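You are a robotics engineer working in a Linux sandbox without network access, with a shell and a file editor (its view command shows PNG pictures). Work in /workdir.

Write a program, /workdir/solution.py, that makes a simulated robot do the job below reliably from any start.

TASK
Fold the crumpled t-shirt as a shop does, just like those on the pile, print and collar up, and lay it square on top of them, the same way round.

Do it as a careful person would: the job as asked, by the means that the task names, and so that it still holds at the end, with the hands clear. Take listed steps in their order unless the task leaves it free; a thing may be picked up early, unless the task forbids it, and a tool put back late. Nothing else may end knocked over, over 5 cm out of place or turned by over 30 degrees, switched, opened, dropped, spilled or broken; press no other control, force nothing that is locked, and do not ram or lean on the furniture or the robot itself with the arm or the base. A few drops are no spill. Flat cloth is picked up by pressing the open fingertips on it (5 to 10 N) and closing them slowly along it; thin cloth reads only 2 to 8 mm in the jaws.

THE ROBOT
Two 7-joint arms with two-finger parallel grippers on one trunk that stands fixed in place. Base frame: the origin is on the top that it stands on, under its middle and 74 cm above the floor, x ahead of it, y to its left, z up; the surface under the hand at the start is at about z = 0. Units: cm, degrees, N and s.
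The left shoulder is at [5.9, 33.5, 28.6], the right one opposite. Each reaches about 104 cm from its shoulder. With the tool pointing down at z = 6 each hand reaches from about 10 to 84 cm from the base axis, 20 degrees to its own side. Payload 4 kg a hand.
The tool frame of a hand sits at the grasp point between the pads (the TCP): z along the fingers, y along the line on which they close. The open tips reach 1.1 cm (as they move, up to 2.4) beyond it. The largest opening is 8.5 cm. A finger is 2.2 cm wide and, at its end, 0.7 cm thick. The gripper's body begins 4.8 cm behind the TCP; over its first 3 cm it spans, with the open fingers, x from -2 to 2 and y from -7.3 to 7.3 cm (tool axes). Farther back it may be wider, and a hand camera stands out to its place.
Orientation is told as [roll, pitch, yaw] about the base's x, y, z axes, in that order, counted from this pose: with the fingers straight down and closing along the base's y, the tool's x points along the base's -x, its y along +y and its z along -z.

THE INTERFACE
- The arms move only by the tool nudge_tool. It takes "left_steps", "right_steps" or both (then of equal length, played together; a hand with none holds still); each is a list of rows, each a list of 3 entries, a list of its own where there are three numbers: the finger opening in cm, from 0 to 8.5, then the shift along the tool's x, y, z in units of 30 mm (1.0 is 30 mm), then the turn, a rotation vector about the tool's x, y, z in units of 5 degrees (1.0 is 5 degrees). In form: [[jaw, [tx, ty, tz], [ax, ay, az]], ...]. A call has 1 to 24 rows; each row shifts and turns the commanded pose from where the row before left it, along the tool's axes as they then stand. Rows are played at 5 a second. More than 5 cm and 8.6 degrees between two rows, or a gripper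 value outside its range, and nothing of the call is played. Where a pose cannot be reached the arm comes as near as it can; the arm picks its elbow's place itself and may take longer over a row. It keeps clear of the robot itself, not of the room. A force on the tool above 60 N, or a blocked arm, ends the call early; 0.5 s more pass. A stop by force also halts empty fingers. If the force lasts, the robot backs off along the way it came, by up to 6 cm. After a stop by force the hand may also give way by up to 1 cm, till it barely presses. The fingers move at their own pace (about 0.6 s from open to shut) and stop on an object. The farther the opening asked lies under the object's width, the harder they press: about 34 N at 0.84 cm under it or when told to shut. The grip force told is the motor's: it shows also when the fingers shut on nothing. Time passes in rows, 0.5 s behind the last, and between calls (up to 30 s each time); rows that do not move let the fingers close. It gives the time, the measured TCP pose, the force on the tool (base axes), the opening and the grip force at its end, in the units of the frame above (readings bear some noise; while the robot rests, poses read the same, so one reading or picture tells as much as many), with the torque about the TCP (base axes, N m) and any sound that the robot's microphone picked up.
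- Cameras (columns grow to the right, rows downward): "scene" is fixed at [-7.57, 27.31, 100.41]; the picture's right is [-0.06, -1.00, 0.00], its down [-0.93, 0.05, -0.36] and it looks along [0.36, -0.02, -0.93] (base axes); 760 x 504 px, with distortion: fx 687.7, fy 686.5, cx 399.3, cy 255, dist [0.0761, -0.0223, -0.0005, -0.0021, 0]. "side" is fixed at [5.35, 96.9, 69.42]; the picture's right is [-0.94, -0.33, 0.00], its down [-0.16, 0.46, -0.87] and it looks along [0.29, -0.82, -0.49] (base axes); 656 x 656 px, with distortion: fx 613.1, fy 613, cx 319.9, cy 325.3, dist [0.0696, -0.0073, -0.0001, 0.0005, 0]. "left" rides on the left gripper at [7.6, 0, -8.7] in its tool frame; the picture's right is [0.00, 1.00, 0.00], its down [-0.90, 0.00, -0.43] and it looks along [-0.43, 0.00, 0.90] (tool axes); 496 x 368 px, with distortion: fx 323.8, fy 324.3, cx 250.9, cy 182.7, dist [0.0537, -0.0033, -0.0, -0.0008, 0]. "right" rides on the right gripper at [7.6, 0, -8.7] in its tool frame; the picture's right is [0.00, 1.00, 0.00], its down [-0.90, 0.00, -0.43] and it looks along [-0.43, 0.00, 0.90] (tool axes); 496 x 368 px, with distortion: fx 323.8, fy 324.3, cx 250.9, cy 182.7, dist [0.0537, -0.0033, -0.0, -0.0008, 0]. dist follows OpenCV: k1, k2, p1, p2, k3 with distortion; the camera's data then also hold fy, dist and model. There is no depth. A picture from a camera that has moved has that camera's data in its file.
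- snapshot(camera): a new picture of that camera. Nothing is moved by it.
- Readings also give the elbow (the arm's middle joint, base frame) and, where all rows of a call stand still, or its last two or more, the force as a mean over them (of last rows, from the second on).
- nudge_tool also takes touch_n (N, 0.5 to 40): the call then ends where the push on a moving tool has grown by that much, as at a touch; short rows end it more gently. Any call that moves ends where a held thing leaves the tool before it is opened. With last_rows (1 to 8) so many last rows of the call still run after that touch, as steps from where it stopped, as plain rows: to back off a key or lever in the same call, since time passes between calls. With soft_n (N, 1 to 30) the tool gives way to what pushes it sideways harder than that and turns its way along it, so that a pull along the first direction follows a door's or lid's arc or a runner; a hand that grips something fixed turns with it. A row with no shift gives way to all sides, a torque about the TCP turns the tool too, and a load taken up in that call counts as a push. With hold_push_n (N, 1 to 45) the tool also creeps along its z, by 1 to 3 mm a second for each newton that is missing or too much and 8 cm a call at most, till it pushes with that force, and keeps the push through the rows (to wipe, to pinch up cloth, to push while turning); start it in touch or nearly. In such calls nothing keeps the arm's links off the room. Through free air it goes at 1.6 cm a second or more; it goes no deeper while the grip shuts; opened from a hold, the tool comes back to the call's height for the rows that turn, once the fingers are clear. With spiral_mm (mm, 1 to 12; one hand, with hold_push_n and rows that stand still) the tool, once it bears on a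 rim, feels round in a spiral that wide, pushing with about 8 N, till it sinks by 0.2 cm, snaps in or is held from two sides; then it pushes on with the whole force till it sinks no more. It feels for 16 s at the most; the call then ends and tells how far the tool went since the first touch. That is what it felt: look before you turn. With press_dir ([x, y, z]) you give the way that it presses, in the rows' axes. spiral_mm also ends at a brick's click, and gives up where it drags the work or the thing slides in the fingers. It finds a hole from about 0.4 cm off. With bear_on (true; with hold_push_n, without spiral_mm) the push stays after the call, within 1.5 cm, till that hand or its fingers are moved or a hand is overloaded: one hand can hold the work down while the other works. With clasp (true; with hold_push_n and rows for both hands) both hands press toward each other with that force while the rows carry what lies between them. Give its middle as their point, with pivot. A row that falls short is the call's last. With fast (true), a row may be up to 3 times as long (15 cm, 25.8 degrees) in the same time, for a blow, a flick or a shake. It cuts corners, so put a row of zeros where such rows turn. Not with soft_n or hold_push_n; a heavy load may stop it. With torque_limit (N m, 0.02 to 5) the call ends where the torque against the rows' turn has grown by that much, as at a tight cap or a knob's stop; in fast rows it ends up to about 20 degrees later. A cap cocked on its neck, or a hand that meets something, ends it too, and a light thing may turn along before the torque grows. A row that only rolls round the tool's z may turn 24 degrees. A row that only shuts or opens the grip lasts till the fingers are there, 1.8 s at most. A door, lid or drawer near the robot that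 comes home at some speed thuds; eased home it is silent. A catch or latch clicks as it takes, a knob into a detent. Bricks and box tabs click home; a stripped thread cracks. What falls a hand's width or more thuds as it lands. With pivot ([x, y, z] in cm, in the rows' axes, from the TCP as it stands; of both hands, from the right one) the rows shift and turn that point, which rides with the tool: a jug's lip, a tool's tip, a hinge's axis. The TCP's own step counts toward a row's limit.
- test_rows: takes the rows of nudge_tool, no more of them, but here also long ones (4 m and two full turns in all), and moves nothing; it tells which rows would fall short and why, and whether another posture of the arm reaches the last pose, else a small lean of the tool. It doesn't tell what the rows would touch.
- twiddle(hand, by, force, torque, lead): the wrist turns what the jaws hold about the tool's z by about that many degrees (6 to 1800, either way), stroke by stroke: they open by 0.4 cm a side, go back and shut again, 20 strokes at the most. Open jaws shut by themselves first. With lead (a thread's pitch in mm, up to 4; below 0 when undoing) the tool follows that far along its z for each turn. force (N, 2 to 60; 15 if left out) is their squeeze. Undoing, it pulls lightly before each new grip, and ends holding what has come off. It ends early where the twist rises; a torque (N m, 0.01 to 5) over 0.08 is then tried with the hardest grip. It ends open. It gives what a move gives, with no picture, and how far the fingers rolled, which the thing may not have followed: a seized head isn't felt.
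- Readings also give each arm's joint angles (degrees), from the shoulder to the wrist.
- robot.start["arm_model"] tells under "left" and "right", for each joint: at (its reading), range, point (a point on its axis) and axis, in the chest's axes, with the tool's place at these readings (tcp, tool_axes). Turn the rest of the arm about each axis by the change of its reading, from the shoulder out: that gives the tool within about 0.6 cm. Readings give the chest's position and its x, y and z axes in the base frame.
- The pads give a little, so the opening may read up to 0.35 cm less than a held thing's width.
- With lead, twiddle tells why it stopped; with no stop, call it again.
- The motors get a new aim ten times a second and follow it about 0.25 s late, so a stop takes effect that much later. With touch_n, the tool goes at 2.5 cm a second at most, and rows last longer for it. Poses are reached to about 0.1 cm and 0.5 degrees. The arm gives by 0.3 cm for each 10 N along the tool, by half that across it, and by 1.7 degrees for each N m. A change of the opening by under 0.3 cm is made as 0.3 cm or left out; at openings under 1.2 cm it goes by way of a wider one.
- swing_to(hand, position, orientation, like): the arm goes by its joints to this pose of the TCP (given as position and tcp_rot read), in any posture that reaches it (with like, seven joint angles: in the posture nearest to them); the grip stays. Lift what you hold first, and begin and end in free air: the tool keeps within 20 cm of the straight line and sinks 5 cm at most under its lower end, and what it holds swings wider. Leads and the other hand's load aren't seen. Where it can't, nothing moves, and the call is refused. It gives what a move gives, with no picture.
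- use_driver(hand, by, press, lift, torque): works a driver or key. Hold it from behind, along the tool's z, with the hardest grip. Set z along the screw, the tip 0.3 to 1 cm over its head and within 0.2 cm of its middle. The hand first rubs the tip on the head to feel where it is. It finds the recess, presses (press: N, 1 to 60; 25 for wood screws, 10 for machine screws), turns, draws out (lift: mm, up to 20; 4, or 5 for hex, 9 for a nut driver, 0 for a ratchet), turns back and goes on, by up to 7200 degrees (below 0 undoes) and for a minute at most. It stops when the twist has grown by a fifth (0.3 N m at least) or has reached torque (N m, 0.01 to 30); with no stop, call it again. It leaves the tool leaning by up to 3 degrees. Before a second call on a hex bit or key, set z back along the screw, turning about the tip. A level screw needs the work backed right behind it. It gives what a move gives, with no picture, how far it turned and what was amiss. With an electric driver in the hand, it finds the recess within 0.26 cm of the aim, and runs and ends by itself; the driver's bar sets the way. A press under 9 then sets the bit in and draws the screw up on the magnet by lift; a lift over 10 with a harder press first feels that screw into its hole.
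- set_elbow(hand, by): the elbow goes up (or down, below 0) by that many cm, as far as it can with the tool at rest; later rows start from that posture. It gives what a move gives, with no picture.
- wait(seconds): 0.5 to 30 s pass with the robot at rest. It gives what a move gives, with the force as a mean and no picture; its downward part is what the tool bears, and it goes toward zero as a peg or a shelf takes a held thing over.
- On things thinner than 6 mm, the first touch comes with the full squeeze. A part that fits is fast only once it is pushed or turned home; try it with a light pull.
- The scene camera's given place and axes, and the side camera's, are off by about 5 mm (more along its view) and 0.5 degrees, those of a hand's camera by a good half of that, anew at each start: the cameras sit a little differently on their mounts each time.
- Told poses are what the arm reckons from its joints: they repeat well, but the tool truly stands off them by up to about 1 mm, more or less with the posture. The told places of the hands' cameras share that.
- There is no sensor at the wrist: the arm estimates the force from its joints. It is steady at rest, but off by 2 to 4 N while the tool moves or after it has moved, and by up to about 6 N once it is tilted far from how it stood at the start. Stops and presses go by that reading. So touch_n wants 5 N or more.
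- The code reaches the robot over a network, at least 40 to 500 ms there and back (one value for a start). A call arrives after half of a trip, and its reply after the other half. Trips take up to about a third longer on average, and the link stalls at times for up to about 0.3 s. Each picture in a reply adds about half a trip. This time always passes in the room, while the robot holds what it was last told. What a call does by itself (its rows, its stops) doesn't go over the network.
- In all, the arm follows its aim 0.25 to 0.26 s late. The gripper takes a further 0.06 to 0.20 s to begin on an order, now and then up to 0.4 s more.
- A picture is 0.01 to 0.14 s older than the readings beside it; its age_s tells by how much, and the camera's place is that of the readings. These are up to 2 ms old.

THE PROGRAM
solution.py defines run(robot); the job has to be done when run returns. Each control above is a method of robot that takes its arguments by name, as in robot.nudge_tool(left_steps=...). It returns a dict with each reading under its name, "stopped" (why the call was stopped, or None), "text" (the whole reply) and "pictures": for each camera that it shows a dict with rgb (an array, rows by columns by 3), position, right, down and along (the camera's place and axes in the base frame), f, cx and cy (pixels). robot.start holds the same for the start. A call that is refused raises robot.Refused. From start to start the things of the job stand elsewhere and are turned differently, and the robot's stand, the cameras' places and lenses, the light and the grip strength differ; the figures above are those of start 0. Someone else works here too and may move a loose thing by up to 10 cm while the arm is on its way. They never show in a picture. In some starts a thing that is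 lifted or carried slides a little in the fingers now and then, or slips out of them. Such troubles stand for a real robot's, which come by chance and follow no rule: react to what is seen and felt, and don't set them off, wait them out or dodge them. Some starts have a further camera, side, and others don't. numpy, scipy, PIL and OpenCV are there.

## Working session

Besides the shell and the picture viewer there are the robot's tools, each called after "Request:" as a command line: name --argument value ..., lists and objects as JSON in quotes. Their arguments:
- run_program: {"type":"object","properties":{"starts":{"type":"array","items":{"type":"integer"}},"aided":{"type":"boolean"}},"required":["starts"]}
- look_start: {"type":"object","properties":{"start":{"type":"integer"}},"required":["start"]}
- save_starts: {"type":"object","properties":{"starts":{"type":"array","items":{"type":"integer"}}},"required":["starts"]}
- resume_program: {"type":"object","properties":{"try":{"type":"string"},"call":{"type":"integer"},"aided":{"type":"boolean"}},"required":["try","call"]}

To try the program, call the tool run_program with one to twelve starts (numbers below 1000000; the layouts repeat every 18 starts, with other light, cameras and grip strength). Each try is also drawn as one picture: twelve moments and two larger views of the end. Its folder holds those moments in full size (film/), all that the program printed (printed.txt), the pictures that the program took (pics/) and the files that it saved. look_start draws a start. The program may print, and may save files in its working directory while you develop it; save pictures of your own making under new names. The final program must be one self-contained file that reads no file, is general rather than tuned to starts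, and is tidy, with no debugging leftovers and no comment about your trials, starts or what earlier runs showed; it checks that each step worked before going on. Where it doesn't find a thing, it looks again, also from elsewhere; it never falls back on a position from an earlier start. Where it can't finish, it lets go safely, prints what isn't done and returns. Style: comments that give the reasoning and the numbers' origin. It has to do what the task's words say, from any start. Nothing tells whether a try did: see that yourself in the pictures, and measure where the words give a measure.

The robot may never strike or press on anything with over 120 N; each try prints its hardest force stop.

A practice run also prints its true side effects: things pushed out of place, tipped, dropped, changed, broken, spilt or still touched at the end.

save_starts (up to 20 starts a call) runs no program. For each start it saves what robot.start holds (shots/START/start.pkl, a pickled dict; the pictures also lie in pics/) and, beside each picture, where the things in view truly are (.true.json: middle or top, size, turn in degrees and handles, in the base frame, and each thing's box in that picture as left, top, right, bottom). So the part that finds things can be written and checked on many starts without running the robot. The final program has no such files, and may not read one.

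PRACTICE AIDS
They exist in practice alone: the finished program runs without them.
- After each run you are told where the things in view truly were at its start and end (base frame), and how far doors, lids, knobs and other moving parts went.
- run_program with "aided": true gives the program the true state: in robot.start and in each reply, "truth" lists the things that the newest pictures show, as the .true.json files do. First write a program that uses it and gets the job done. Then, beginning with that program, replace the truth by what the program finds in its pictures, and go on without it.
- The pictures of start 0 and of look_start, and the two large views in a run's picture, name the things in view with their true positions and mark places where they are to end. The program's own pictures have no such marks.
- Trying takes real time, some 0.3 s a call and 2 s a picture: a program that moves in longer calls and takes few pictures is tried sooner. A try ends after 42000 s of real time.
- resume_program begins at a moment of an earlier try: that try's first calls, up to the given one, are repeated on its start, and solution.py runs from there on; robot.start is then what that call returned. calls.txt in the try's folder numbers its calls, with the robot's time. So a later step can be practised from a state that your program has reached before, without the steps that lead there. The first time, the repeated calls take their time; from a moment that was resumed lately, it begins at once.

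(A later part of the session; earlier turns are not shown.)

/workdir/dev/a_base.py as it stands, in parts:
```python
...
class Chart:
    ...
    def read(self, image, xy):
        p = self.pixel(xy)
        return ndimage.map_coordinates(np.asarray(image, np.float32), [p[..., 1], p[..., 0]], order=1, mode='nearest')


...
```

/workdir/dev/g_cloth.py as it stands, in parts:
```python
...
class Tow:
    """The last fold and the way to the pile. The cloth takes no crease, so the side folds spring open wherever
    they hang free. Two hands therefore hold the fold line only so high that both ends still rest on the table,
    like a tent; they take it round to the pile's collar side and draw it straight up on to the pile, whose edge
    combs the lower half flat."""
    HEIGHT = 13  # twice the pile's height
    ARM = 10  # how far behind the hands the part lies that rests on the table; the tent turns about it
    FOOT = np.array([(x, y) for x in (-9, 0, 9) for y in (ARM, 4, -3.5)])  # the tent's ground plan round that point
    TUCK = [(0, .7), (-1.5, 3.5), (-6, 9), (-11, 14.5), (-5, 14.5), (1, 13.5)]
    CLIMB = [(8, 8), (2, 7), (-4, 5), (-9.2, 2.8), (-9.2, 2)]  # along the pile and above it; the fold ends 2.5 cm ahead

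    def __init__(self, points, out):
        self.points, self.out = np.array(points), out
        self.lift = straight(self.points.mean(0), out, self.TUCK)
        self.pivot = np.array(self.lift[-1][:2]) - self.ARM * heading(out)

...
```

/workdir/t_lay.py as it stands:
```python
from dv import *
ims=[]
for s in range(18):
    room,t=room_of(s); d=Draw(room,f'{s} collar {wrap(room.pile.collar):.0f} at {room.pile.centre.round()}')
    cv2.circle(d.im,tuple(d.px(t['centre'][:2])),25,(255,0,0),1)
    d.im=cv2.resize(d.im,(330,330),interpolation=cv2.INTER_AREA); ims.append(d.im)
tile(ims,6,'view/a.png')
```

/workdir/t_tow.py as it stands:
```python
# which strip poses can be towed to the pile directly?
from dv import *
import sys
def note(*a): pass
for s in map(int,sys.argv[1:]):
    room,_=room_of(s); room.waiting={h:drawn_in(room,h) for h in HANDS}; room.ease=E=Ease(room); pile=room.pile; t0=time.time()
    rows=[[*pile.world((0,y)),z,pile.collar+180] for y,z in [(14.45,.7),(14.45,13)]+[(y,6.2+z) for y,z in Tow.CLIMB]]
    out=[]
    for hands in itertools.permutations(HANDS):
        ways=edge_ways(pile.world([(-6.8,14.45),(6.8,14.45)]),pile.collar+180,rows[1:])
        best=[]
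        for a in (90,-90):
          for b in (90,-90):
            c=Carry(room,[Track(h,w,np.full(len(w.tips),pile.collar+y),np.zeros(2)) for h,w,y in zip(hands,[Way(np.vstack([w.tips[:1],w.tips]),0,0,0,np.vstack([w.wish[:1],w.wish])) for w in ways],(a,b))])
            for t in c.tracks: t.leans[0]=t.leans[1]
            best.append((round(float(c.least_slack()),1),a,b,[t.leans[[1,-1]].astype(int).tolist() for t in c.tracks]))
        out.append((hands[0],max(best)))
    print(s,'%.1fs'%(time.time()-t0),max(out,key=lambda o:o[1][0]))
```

```bash
cd /workdir && python3 - <<'E'
p='dev/g_cloth.py'; s=open(p).read()
s=s.replace("FOOT = np.array([(x, y) for x in (-9, 0, 9) for y in (ARM, 4, -3.5)])","FOOT = np.array(list(itertools.product((-9, 0, 9), (ARM, 4, -3.5))))")
open(p,'w').write(s)
E
python3 t_tow.py $(seq 0 17); cat dry.py fake.py; cat dev/y2.py dev/y3.py
```

```text
0 2.2s ('left', (1.1, -90, 90, [[[0, 9], [0, 9]], [[0, 0], [27, 9]]]))
1 2.2s ('left', (1.0, 90, -90, [[[0, 36], [9, 45]], [[0, -9], [0, 0]]]))
2 2.2s ('left', (0.1, 90, 90, [[[0, 27], [54, 27]], [[0, 0], [-9, 0]]]))
3 2.1s ('left', (0.7, 90, 90, [[[-9, 18], [18, 18]], [[0, 0], [0, -9]]]))
4 2.1s ('left', (0.0, 90, 90, [[[-18, 27], [54, 27]], [[0, 0], [-27, 0]]]))
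5 2.0s ('left', (1.2, -90, 90, [[[0, 9], [0, 9]], [[0, 0], [27, 0]]]))
6 1.9s ('left', (1.1, -90, -90, [[[0, 18], [18, 27]], [[0, -9], [9, -9]]]))
7 1.9s ('left', (1.1, -90, -90, [[[9, 18], [9, 27]], [[0, 0], [0, 9]]]))
8 1.9s ('left', (1.4, -90, 90, [[[0, 9], [0, 9]], [[0, 0], [0, -9]]]))
9 1.9s ('left', (0.8, -90, 90, [[[0, 18], [27, 18]], [[0, 0], [0, -9]]]))
10 1.9s ('left', (1.6, -90, 90, [[[0, 9], [0, 27]], [[0, 0], [0, -9]]]))
11 1.9s ('left', (1.1, 90, 90, [[[-18, 9], [-18, 36]], [[0, 0], [0, -9]]]))
12 1.8s ('left', (1.0, 90, -90, [[[0, 36], [27, 36]], [[0, -9], [9, -9]]]))
13 2.0s ('left', (1.1, -90, 90, [[[0, 9], [0, 27]], [[0, 0], [0, -9]]]))
14 2.0s ('right', (-3.1, 90, 90, [[[18, -27], [-27, -9]], [[36, 18], [36, -9]]]))
15 2.0s ('left', (0.9, 90, 90, [[[-9, 45], [27, 27]], [[0, 0], [-9, 0]]]))
16 2.0s ('left', (1.0, 90, 90, [[[-18, 9], [-9, 27]], [[0, 0], [0, -9]]]))
17 2.1s ('left', (0.9, 90, 90, [[[-9, 18], [-18, 0]], [[0, 0], [18, 0]]]))
"""dry run of solution.py on a kinematic stand-in with an ideal shirt: dry.py starts..."""
import sys,os,pickle,time,numpy as np,cv2
sys.path.insert(0,'/workdir')
from fake import Fake
import dv
def dry(i,face_up=True):
    G={}; exec(open('/workdir/solution.py').read(),G)
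    src,t=dv.room_of(i); P=G['PATTERN']; T2=G['turn2']; H=G['heading']
    S=dict(poly=np.array(t['centre'][:2])+np.array([H(a)*(11+2*np.cos(np.radians(4*a))) for a in range(0,360,10)]),blue=False,n=0,frame=None)
    def survey(arms):
        arms.room.__dict__.update({k:v for k,v in src.__dict__.items() if k not in('chart','pile')})
        arms.room.pile=G['Pile'](src.pile.centre-2.25*H(src.pile.collar),src.pile.collar,6.2); return np.array(t['centre'][:2])
    G['survey']=survey; G['Room'].add=lambda s,c:None; G['Room'].fit=lambda s:None; G['note_pile']=lambda r,c:True
    def init(s,room,cams,near,z=.5):
        s.chart=ch=G['Chart'](near,62,4); s.mask=ch.fill(S['poly']); s.known=s.mask|True; s.rgb=np.zeros((ch.n,ch.n,3),np.float32)
        s.blue=G['shrink'](s.mask,40)&S['blue']; s.area=s.mask.sum()/16; s.points=ch.cells()[s.mask]; s.cut_off=[]; s.centre=s.points.mean(0)
        s.outline=ch.world(max(cv2.findContours(s.mask.astype(np.uint8),cv2.RETR_EXTERNAL,cv2.CHAIN_APPROX_NONE)[0],key=len)[:,0])
    G['Sighting'].__init__=init
    perform=G['Lay'].perform
    def lay(s,arms,*a,**k):
        r=perform(s,arms,*a,**k); A=T2(s.toward-90); S['last']=s
        if s.level>0: return r
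        if not s.two: S['poly']=s.end+np.array([(0,2),(8,-10),(9,-25),(0,-43),(-8,-25),(-6,-10)])@A.T
        elif s.splay: S['poly']=s.end+np.array([(-23,1),(23,1),(19,-8),(15.8,-7),(15.8,-31),(-15.8,-31),(-15.8,-7),(-19,-8)])@A.T; S['blue']=face_up
        else:
            S['frame']=lambda xy:s.end-(np.asarray(xy)+(0,39.2))@A.T; S['local']=P.copy(); S['poly']=S['frame'](P); S['blue']^=bool(s.flip)
        return r
    G['Lay'].perform=lay
    fo=G['fold_over']
    def fold_over(arms,carry,*a,**k):
        r=fo(arms,carry,*a,**k); o=S['frame']((0,0)); ex,ey=S['frame']((1,0))-o,S['frame']((0,1))-o
        d=carry.tracks[0].tips[-1,:2]-carry.tracks[0].tips[0,:2]; L=S['local']
        if abs(d@ex)>abs(d@ey): L[:,0]=np.maximum(L[:,0],-9.4) if d@ex>0 else np.minimum(L[:,0],9.4)
        else: L[:,1]=np.maximum(L[:,1],-21.9) if d@ey>0 else np.minimum(L[:,1],-19.3)
        S['poly']=S['frame'](L); return r
    G['fold_over']=fold_over
    r=Fake(i,G); r.st['stopped']=None; t0=time.time(); G['run'](r)
    print('==',i,'%.0f s'%(time.time()-t0)); os.system("grep -v '^   [ #]\\|^SEE\\|^STRIP\\|^held\\|^flat\\|^agree' log.txt | cut -c1-170")
    return G,S
if __name__=='__main__':
    os.chdir('/workdir'); 
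    for i in map(int,sys.argv[1:]):
        os.makedirs(f'/tmp/fk{i}',exist_ok=True); dv.room_of(i); os.chdir(f'/tmp/fk{i}'); dry(i)
"""kinematic stand-in for quick offline checks of the planning code"""
import pickle,json,numpy as np,glob,sys,os
class Fake:
    class Refused(Exception): pass
    def __init__(s,i,G):
        s.G=G; s.start=pickle.load(open(f'/workdir/shots/{i}/start.pkl','rb')); s.st=dict(s.start)
        T={}
        for f in sorted(glob.glob(f'/workdir/shots/{i}/pics/*.true.json')):
            for t in json.load(open(f))['things']: T[tuple(t['centre'])]=t
        s.start['truth']=list(T.values()); s.st['text']=''
    def _set(s,h,p,R,q):
        s.st=dict(s.st); s.st[h+'_position']=np.round(p,2).tolist(); s.st[h+'_tcp_rot']=s.G['told_angles'](R).round(1).tolist(); s.st[h+'_joint angles']=list(q)
    def swing_to(s,hand,position,orientation,like):
        s._set(hand,position,s.G['tool'](orientation[2],orientation[1],orientation[0]),like); return s.st
    def nudge_tool(s,**kw):
        G=s.G
        for h in('left','right'):
            if h+'_steps' in kw:
                r=s.st[h+'_tcp_rot']; p=np.array(s.st[h+'_position']); R=G['tool'](r[2],r[1],r[0])
                for j,t,a in kw[h+'_steps']:
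                    p=p+R@np.array(t)*3; R=R@G['Rotation'].from_rotvec(np.array(a)*5,degrees=True).as_matrix()
                s._set(h,p,R,G['inverse'](h,p,R)); s.st[h+'_finger_gap']=max(j,.4)
        return s.st
    def wait(s,seconds): return s.st
    def snapshot(s,camera):
        cam=dict(s.start['pictures'][camera]); cam['rgb']=cam['rgb']*0+1
        if camera in('left','right'):
            r=s.st[camera+'_tcp_rot']; R=s.G['tool'](r[2],r[1],r[0]); cam.update(position=s.st[camera+'_position']+R@s.G['LENS'],right=R[:,1],down=R@(-.902,0,-.431),along=R@(-.431,0,.902))
        return {'pictures':{camera:cam}}
if __name__=='__main__':
    os.makedirs('/tmp/fk',exist_ok=True); os.chdir('/tmp/fk')
    for i in map(int,sys.argv[1:]):
        G={}; exec(open('/workdir/solution.py').read(),G); G['run'](Fake(i,G)); print('==',i); os.system("grep -v '^        ' log.txt | cut -c1-150")
class Strip:
    def __init__(self, shirt, collar):
        self.shirt = shirt
        for _ in range(2):
            self.axes = turn2(collar - 90); p = (shirt.outline - shirt.centre) @ self.axes
            lo, hi = p[:, 1].min(), p[:, 1].max(); mid = (p[:, 1] > lo + 3) & (p[:, 1] < hi - 5)
            L = [np.polyfit(p[mid & (s * p[:, 0] > 0), 1], p[mid & (s * p[:, 0] > 0), 0], 1) for s in (-1, 1)]
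            collar -= np.degrees(np.mean([l[0] for l in L]))
        self.collar, self.width, self.length = collar, L[1][1] - L[0][1], hi - lo
        self.origin = shirt.centre + np.array([(L[0][1] + L[1][1]) / 2, hi - 1]) @ self.axes.T
        print('STRIP collar %.1f width %.1f length %.1f taper %.1f' % (collar, self.width, self.length, np.degrees(L[1][0] - L[0][0])), self.origin.round(1))
    def world(self, xy): return self.origin + np.asarray(xy, float) @ self.axes.T
def carry_ways(points, out, end, toward, level, depth=23, drag=2., lean=25, low=1.6, z0=0.8, play=0, long_way=False):
    points = np.array(points); middle = points.mean(0); n = heading(toward); turn = wrap(toward - out); turn -= 360 * np.sign(turn) * long_way
    top = end - n * (depth + drag - 2); H = level + depth + 2.5
    keys = np.array([[*middle, z0, 0], [*middle, 5, 0], [*(0.9 * middle + 0.1 * top), H - 2, 0.1], [*top, H, 1], [*(top + n * 1), level + depth - 1.5, 1],
                     [*(top + n * 5), level + depth - 4, 1], [*(end - 3 * n), level + low + 2, 1], [*end, level + low, 1]])
    steps = np.array([0, 1, 4, 8, 9, 10, 14, 15]); index = np.arange(16)
    rows = np.array([np.interp(index, steps, c) for c in keys.T]).T
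    wish = np.interp(index, (10, 14), (0, lean))[:, None] * n
    return [Way(np.c_[rows[:, :2] + np.array([turn2(turn * r) @ (p - middle) * (1 + 0.03 * (i > 0)) for i, r in enumerate(rows[:, 3])]), rows[:, 2]], turn * rows[:, 3], out, play, wish) for p in points]
def do_carry(arms, carry, toward, stops=(8, 12), opening=3.5):
    print('PLAN', carry.hands, 'strain %.1f slack %.1f' % (carry.strain, carry.slack), [t.leans[[0, -1]].round().tolist() for t in carry.tracks])
    print('pinch', pinch(arms, carry, opening), [arms.gap(h) for h in carry.hands])
    cuts = [1, *stops, None]
    for a, b in zip(cuts, cuts[1:]):
        arms.must_play(carry.paths(a, b), stride=3)
        [arms.picture(h) for h in carry.hands]
    let_go(arms, carry.hands, 1.5 * heading(toward), 2.2)
def final(arms):
    room = arms.room
    look_at(arms, patch(room.pile.centre, 14, room.pile.top + 2), heights=(38, 44))
    print('SEE end', [{k: v for k, v in t.items() if k in ('centre', 'size', 'yaw', 'top_z', 'corners', 'neck')} for t in arms.robot.truth][:2])
def best_carry(room, ways):
    out = []
    for hands in itertools.permutations(HANDS, len(ways)):
        for pick in list(itertools.product(*[w.holds(room, h)[:12] for h, w in zip(hands, ways)])):
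            if len(ways) == 1 or gap_between(*[arm_balls(h, joints_for(h, w.tips[0], leaned(y, l))) for h, w, (_, y, l) in zip(hands, ways, pick)]) > SELF_GAP:
                c = Carry(room, [Track(h, w, y, l) for h, w, (_, y, l) in zip(hands, ways, pick)])
                if c.slack > 0: out.append(c)
    return min(out, key=lambda c: c.strain)
def profile_ways(points, out, profile, lean=25, play=0, taut=0.2):
    profile = np.array(profile, float); n = heading(out); k = len(profile)
    wish = np.interp(np.arange(k), (k - 5, k - 2), (0, lean))[:, None] * n
    return [Way(np.c_[p + profile[:, :1] * n + (np.arange(k) > 0)[:, None] * taut * unit(p - np.mean(points, 0)), profile[:, 1]], 0, out, play, wish) for p in points]
def tent_ways(strip_pts, out, pile, H=13., arm=10.):
    start = strip_pts.mean(0); half = (strip_pts[1] - strip_pts[0]) / 2
    p0 = start - (arm + 3) * heading(out); p2 = pile.world((0, pile.size[1] / 2 + 3 + arm))
    final = out + wrap(pile.collar + 180 - out); course = out + wrap(bearing(p2 - p0) - 15 - out)
    rows = [[*start, 0.7, out], [*(start - heading(out)), 5, out], [*(p0 + arm * heading(out)), H, out]]
    for f in np.linspace(0, 1, 6)[1:]:
        a = out + min(1, 2 * f) * (course - out); rows.append([*(p0 + f * (p2 - p0) + arm * heading(a)), H, a])
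    n1 = len(rows)
    for f in np.linspace(0, 1, 5)[1:]:
        a = course + f * (final - course); rows.append([*(p2 + arm * heading(a)), H, a])
    n2 = len(rows)
    for y, z in ((8, 8), (2, 7), (-4, 5), (-10.5, 2.8), (-10.5, 2)): rows.append([*pile.world((0, y)), pile.top + z, final])
    rows = np.array(rows); turns = rows[:, 3] - out
    wish = np.interp(np.arange(len(rows)), (n2, len(rows) - 2), (0, 20))[:, None] * heading(rows[:, 3]).T
    return [Way(np.c_[rows[:, :2] + s * np.array([turn2(t) @ half for t in turns]) * np.where(np.arange(len(rows)) > 0, 1.03, 1)[:, None], rows[:, 2]], turns, out, 0, wish) for s in (-1, 1)], (n1, n2, n2 + 2)
def run(robot):
    room, arms = resumed(robot)
    p, R = arms.pose('left'); arms.play({'left': [(p + at(3 * heading(-70), -1), R)]}); let_go(arms, ['left'], heading(-70), 3)
    t = tr(arms)[0]; c = np.array(t['centre'][:2])
    strip = Strip(look(arms, patch(c, 15), 1.5, heights=(36, 42)), 115)
    out = strip.collar + 180
    ways, stops = tent_ways(strip.world([(x, 1 - strip.length + 1.9) for x in (-7.3, 7.3)]), out, room.pile)
    carry = best_carry(room, ways)
    do_carry(arms, carry, room.pile.collar + 180, stops, 4.5)
    final(arms)
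```

```bash
cd /workdir && python3 t_lay.py && cat sheet.py show.py raw.py endview.py big.py mkres.py
```

```text
# sheet.py run starts... : top views of every sighting
from dv import *
import sys,re
run=sys.argv[1]; rows=[]
for s in sys.argv[2:]:
    d=f'runs/{run}_start{s}'; last=None; row=[]
    for line in open(d+'/log.txt'):
        m=re.match(r'\s+#(\d+) snapshot',line)
        if m: last=int(m.group(1))
        if line.startswith('SEE'):
            c=loadcam(f'{d}/cam{last:03d}.pkl'); T=[t for t in c['truth'] if 'neck' in t]
            if not T: continue
            t=T[0]; ch=Chart(t['centre'][:2],32,4.5,-90); im=ch.warp(c,.5,c['rgb'])[0][::-1].clip(0,255).astype(np.uint8).copy()
            for k,p in zip('hHsSn',t['own_corners']+[t['neck']]):
                u,v=ch.pixel(p[:2]); cv2.putText(im,k,(int(u)-4,ch.n-int(v)+4),0,.45,(255,0,0),1)
            cv2.putText(im,f"{s}: {line.split()[1]} {t['lies_open']}",(3,14),0,.5,(255,255,0),1); row.append(im)
    rows.append(row)
n=max(map(len,rows)); tile([im for r in rows for im in r+[r[0]*0]*(n-len(r))],n,'view/a.png')
# show.py RUN START [cols]: log digest + top views of each SEE + raw pictures taken in between
from dv import *
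from t_t1 import sees
import sys,re
run,s=sys.argv[1:3]; d=f'runs/{run}_start{s}'; ims=[]; raw=[]; last=None; pend=[]
for line in open(d+'/log.txt'):
    m=re.match(r'\s+#(\d+) snapshot',line)
    if m and glob.glob(f'{d}/cam{int(m[1]):03d}.pkl'): pend.append(f'{d}/cam{int(m[1]):03d}.pkl')
    if line.startswith('SEE'):
        c=loadcam(pend.pop()); t=[t for t in c['truth'] if 'neck' in t]; raw+=pend; pend=[]
        if not t: continue
        t=t[0]; ang=bearing(np.array(t['neck'][:2])-np.array(t['centre'][:2]))
        ch=Chart(t['centre'][:2],25,7,ang-90); im=ch.warp(c,t['centre'][2]+.3,c['rgb'])[0][::-1]; im=(255*(im.clip(0,255)/255)**.75).astype(np.uint8).copy()
        for l,p in zip('hHsSn',t['own_corners']+[t['neck']]):
            u,v=ch.pixel(p[:2]); cv2.putText(im,l,(int(u)-4,ch.n-int(v)+4),0,.45,(255,0,0),1)
        for g in range(0,ch.n,35): im[:6,g]=0; im[g,:6]=0
        cv2.putText(im,f"{line.split()[1]} open {t['lies_open']} top {t['top_z']}",(9,20),0,.5,(200,0,0),1); ims.append(im)
    if not line.startswith('   '): print(line.strip()[:230])
    elif '!!' in line: print(line.strip()[:160])
raw+=pend
if len(sys.argv)>3: raw=[raw[int(i)] for i in sys.argv[3].split(',') if i]
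for f in raw:
    c=loadcam(f); im=cv2.resize(c['rgb'],(350,int(350*c['rgb'].shape[0]/c['rgb'].shape[1])),interpolation=cv2.INTER_AREA); im=(255*(im.clip(0,255)/255)**.75).astype(np.uint8).copy()
    cv2.putText(im,f[-7:-4]+c['name'],(5,15),0,.5,(200,0,0),1); ims.append(im)
tile(ims,min(5,len(ims)),'view/a.png'); print(line[:80] if 0 else re.findall(r'real=\d+',open(d+'/log.txt').read())[-1])
# raw.py RUN START [cols] [width] [idx]: all saved pictures of a run
from dv import *
import sys
d=f'runs/{sys.argv[1]}_start{sys.argv[2]}'; a=sys.argv[3:]+[None]*3; W=int(a[1] or 400); ims=[]; fs=sorted(glob.glob(d+'/cam*.pkl'))
if a[2]: fs=[fs[int(i)] for i in a[2].split(',')]
for f in fs:
    c=loadcam(f); im=c['rgb']; t=[t for t in c['truth'] or [] if 'neck' in t]
    if c['name'] in('scene','side') and t:
        u,v=project(c,np.array(t[0]['centre'])).astype(int); u=np.clip(u,140,im.shape[1]-140); v=np.clip(v,104,im.shape[0]-104); im=im[v-104:v+104,u-140:u+140]
    im=cv2.resize(im,(W,int(W*im.shape[0]/im.shape[1])),interpolation=cv2.INTER_AREA if im.shape[1]>W else cv2.INTER_CUBIC); im=(255*(im.clip(0,255)/255)**.75).astype(np.uint8).copy()
    cv2.putText(im,f[-7:-4]+c['name'],(5,15),0,.5,(200,0,0),1); ims.append(im)
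tile(ims,int(a[0] or 5),'view/a.png')
for line in open(d+'/log.txt'):
    if not line.startswith('   ') : print(line.strip()[:260])
    elif '!!' in line: print(line.strip()[:160])
# endview.py RUN START...: last picture from above with the pile's shirts' true boxes
from dv import *
import sys
ims=[]
for s in sys.argv[2:]:
    c=loadcam(sorted(glob.glob(f'runs/{sys.argv[1]}_start{s}/cam*.pkl'))[-1]); P=sorted([t for t in c['truth'] if 'folded' in t['name']],key=lambda t:-t['centre'][2]); t=[t for t in c['truth'] if 'neck' in t][0]
    ch=Chart(P[0]['centre'][:2],18,20,P[0]['yaw']); im=ch.warp(c,7.5,c['rgb'])[0]; im=(255*(im.clip(0,255)/255)**.75).astype(np.uint8).copy()
    for p,col in zip(P,((255,0,0),(255,160,0),(255,255,0))):
        cv2.polylines(im,[ch.pixel(p['centre'][:2]+np.array([(-1,-1),(1,-1),(1,1),(-1,1)])*(9.45,11.45)@turn2(p['yaw']).T).astype(np.int32)],True,col,1)
    print(s,'corners',((np.array(t['corners'])[:,:2]-P[0]['centre'][:2])@turn2(P[0]['yaw'])).round(1).tolist(),'top',t['top_z'])
    ims.append(im[::-1])
tile(ims,min(4,len(ims)),'view/a.png')
# big.py run start:see ... : larger top views
from dv import *
from t_t1 import sees
import sys
ims=[]
for a in sys.argv[2:]:
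    s,k=a.split(':'); fs=sees(sys.argv[1],s)[int(k)]; c=loadcam(fs[-1] if int(k)<0 else fs[0]); t=[t for t in c['truth'] if 'neck' in t][0]
    C=np.array(t['own_corners']); ang=bearing(np.array(t['neck'][:2])-np.array(t['centre'][:2]))
    ch=Chart(t['centre'][:2],26,8,ang-90); im=ch.warp(c,t['centre'][2]+.3,c['rgb'])[0][::-1]; im=(255*(im.clip(0,255)/255)**.75).astype(np.uint8).copy()
    for l,p in zip('hHsSn',t['own_corners']+[t['neck']]):
        u,v=ch.pixel(p[:2]); cv2.putText(im,l,(int(u)-4,ch.n-int(v)+4),0,.45,(255,0,0),1)
    for g in range(0,ch.n,40): im[:6,g]=0; im[g,:6]=0
    cv2.putText(im,f"{a} {t['lies_open']} top {t['top_z']}",(9,20),0,.5,(200,0,0),1); ims.append(im)
tile(ims,min(4,len(ims)),'view/a.png')
from dv import *
import sys
run,s=sys.argv[1],int(sys.argv[2]); room=Room()
for c in list(startcams(s).values())+[loadcam(f) for f in sorted(glob.glob(f'runs/{run}_start{s}/cam*.pkl'))]: room.add(c); room.fit()
t=max([t for t in truth_of(s) if 'folded' in t['name']],key=lambda t:t['centre'][2])
D={k:getattr(room,k) for k in('angle','axes','lo','hi','corners','sides','back','walls')}
open('dev/r_state.py','w').write('''

from numpy import array
ROOM=%r
def note(*a): print(*a)
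_n = [0]
def tr(arms): return [t for t in arms.robot.truth or [] if 'neck' in t]
def look(arms, points, z=0.5, **options):
    shirt = see_shirt(arms, points, z, **options); t = tr(arms)
    print('SEE', _n[0], 'area %%.0f blue %%.0f' %% (shirt.area, shirt.blue.sum() / 16), t and [t[0][k] for k in ('lies_open', 'own_corners', 'neck', 'top_z')]); _n[0] += 1
    return shirt
def resumed(robot):
    Room.add=lambda s,c:None; Room.fit=lambda s:None
    room=Room(); room.__dict__.update(ROOM); room.pile=Pile(np.array(%r)-2.25*heading(%r),%r,6.2)
    pics={h:robot.snapshot(camera=h)['pictures'][h] for h in HANDS}
    robot.start=dict(robot.start,pictures=pics); arms=Arms(robot,room)
    arms.state=robot.wait(seconds=0.5); arms.jaw={h:min(8.5,round(arms.gap(h),1)) if arms.gap(h)>1.2 else 0 for h in HANDS}
    return room,arms
'''%(D,t['centre'][:2],t['yaw']+90,t['yaw']+90))
```

```bash
cd /workdir && grep -n "FOOT = " dev/g_cloth.py && cat t_t1.py
```

```text
262:    FOOT = np.array(list(itertools.product((-9, 0, 9), (ARM, 4, -3.5))))  # the tent's ground plan round that point
from dv import *
import re
def sees(run,s):
    d=f'runs/{run}_start{s}'; out=[]; cur=[]
    for line in open(d+'/log.txt'):
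        m=re.match(r'\s+#(\d+) snapshot',line)
        if m: cur.append(f'{d}/cam{int(m.group(1)):03d}.pkl')
        if line.startswith('SEE'): out.append(cur); cur=[]
    return out
if __name__=='__main__':
  ims=[]
  for s,k in((0,4),(6,3),(9,4),(2,3),(30,4),(6,4)):
    cams=[loadcam(f) for f in sees('008',s)[k]]; t=[t for t in cams[-1]['truth'] if 'neck' in t][0]
    c=np.array(t['own_corners'])[:,:2]; n=np.array(t['neck'][:2]); room,_=room_of(s%18)
    S=Sighting(room,cams,np.array(t['centre'][:2]))
    pr=read_prints(cams[0],n,30,.5); a=pr[0][1] if pr else bearing(n-c[:2].mean(0))
    ch=Chart(n-22*heading(a),28,10,a-90); xy=ch.cells()
    im=np.dstack([S.chart.read(S.rgb[...,i],xy) for i in range(3)])[::-1].clip(0,255).astype(np.uint8).copy()
    for g in range(-25,26,5):
        p=int(ch.n/2+g*10); cv2.line(im,(p,0),(p,ch.n),(255,255,0) if g==0 else (200,200,255),1)
    for g in range(0,46,5):
        p=int(ch.n/2-220+g*10); cv2.line(im,(0,p),(ch.n,p),(255,255,0) if g==0 else (200,200,255),1)
    print(s,k,np.round((c-n)@turn2(a-90),1).tolist(),[np.round((p[0]-n)@turn2(a-90),1) for p in pr]); ims.append(im)
  tile(ims,3,'view/a.png')
```

View /workdir/view/a.png

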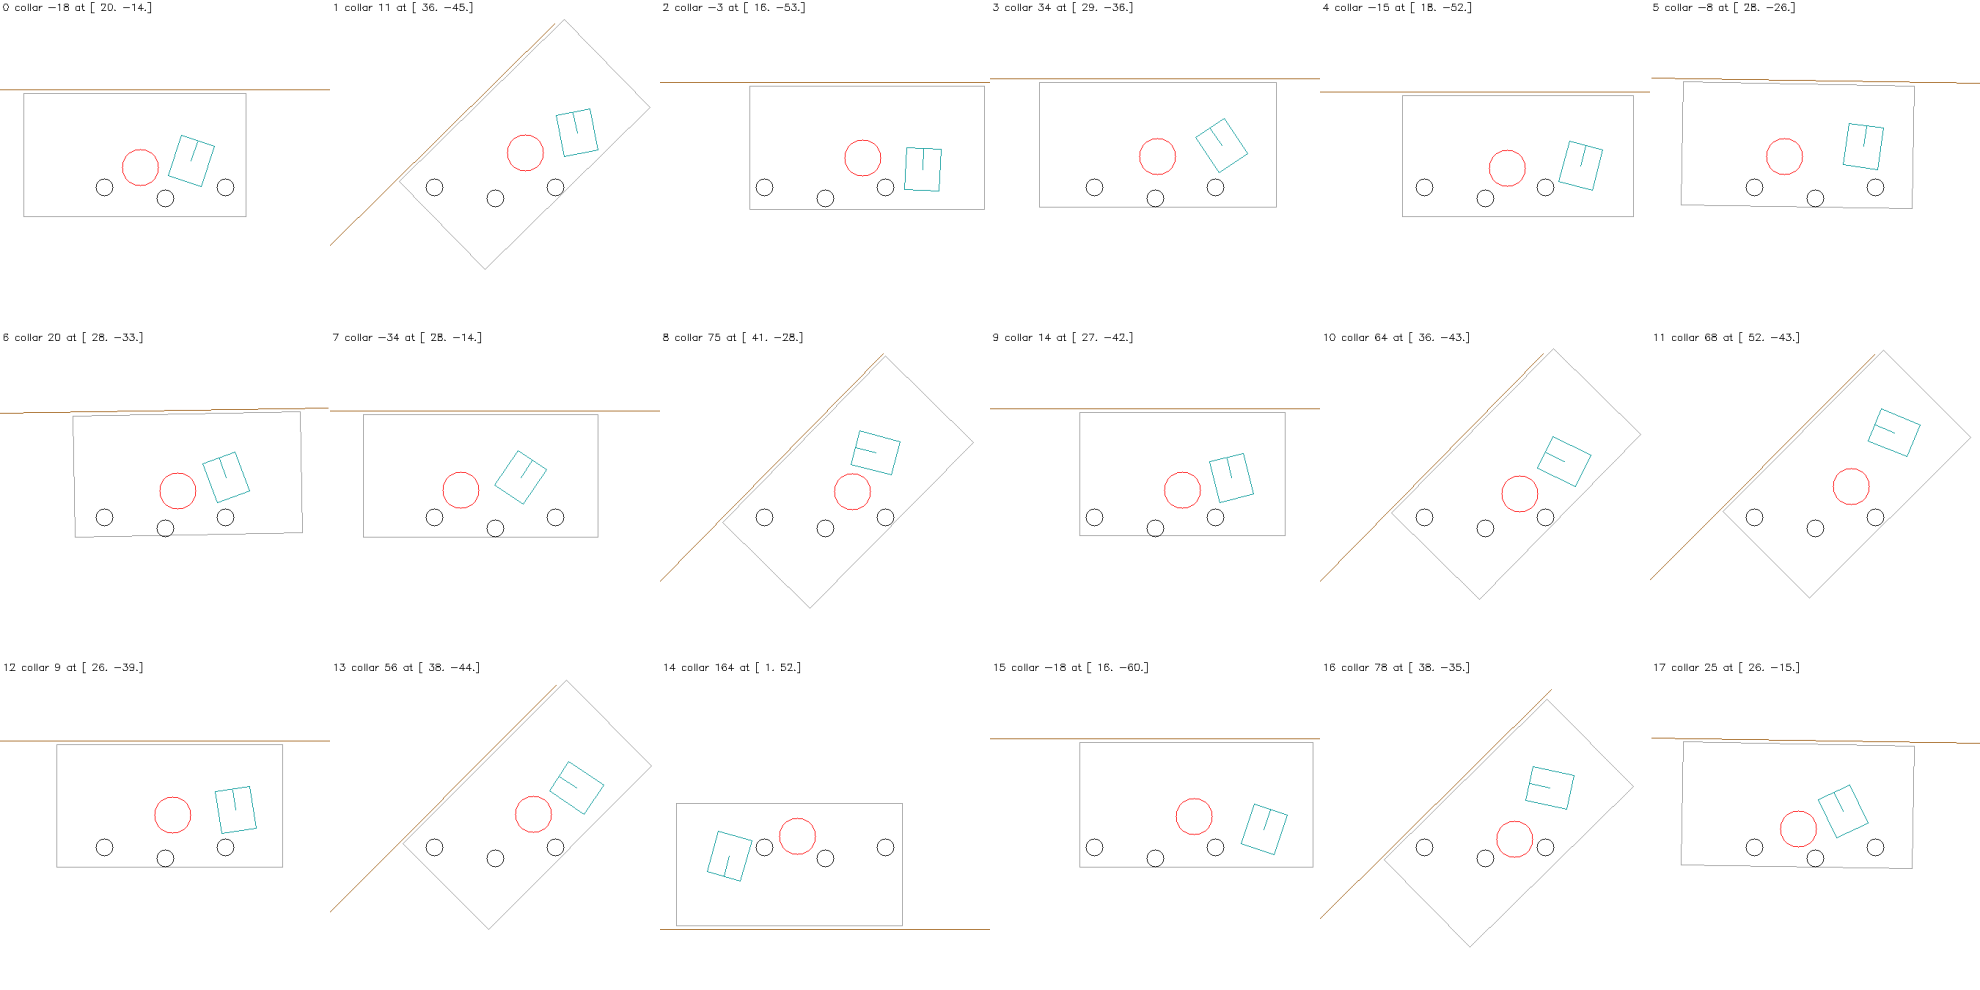

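```bash
cd /workdir && ls runs && python3 sheet.py 009 0 2 3 5 6 7 && grep -h "^LAY\|^span" runs/009_start{0,2,3,5,6,7}/log.txt | cut -c1-30 | tr '\n' ' '
```

```text
002_start12
003_start12
004_start12
004_start3
004_start30
004_start6
005_start12
006_start12
007_start0
007_start1
007_start10
007_start11
007_start13
007_start14
007_start15
007_start16
007_start2
007_start4
007_start6
007_start8
008_start0
008_start12
008_start15
008_start17
008_start2
008_start3
008_start30
008_start4
008_start5
008_start6
008_start7
008_start9
009_start0
009_start12
009_start15
009_start17
009_start2
009_start23
009_start3
009_start4
009_start5
009_start6
009_start7
009_start9
010_start17
011_start17
012_start17
013_start17
014_start17
015_start17
LAY tip cost 0.5 [42. 21.] 285 LAY corners cost 0.3 [48. 27.] LAY corners cost 0.0 [48. 27.] LAY corners cost 0.2 [48. 27.] LAY corners cost 0.1 [48. 27.] LAY corners cost 1.1 [48. 27.] LAY hem cost 39.3 [33.  0.] 27 LAY tip cost 0.1 [ 42. -21.] 2 LAY corners cost 0.0 [ 51. -21 LAY corners cost 0.1 [ 51. -21 LAY hem cost 7.9 [51.  9.] 15. LAY hem cost 8.0 [27. 18.] 105 LAY tip cost 0.1 [ 42. -18.] 2 LAY corners cost 0.3 [48. 27.] LAY corners cost 0.0 [48. 27.] LAY corners cost 0.0 [48. 27.] LAY corners cost 0.0 [48. 27.] LAY corners cost 0.0 [48. 27.] LAY corners cost 1.8 [48. 27.] LAY tip cost 0.2 [48. 18.] 284 LAY corners cost 0.1 [48. 27.] LAY corners cost 0.0 [48. 27.] LAY corners cost 0.0 [48. 27.] LAY corners cost 1.9 [48. 27.] LAY hem cost 8.9 [33. -9.] 270 LAY hem cost 4.7 [42. 27.] 60. LAY tip cost 0.0 [ 42. -18.] 2 LAY corners cost 0.1 [51. 21.] LAY corners cost 1.9 [51. 21.] LAY corners cost 0.2 [51. 21.] LAY corners cost 0.1 [51. 21.] LAY corners cost 0.0 [51. 21.] LAY corners cost 0.0 [51. 21.] LAY tip cost 0.4 [48. 18.] 285 LAY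 corners cost 0.4 [48. 27.] LAY corners cost 1.9 [48. 27.] LAY hem cost 19.9 [42.  6.] 28 LAY tip cost 0.2 [30. 63.] 105 LAY corners cost 0.0 [48. 27.] LAY corners cost 0.0 [48. 27.] 
```

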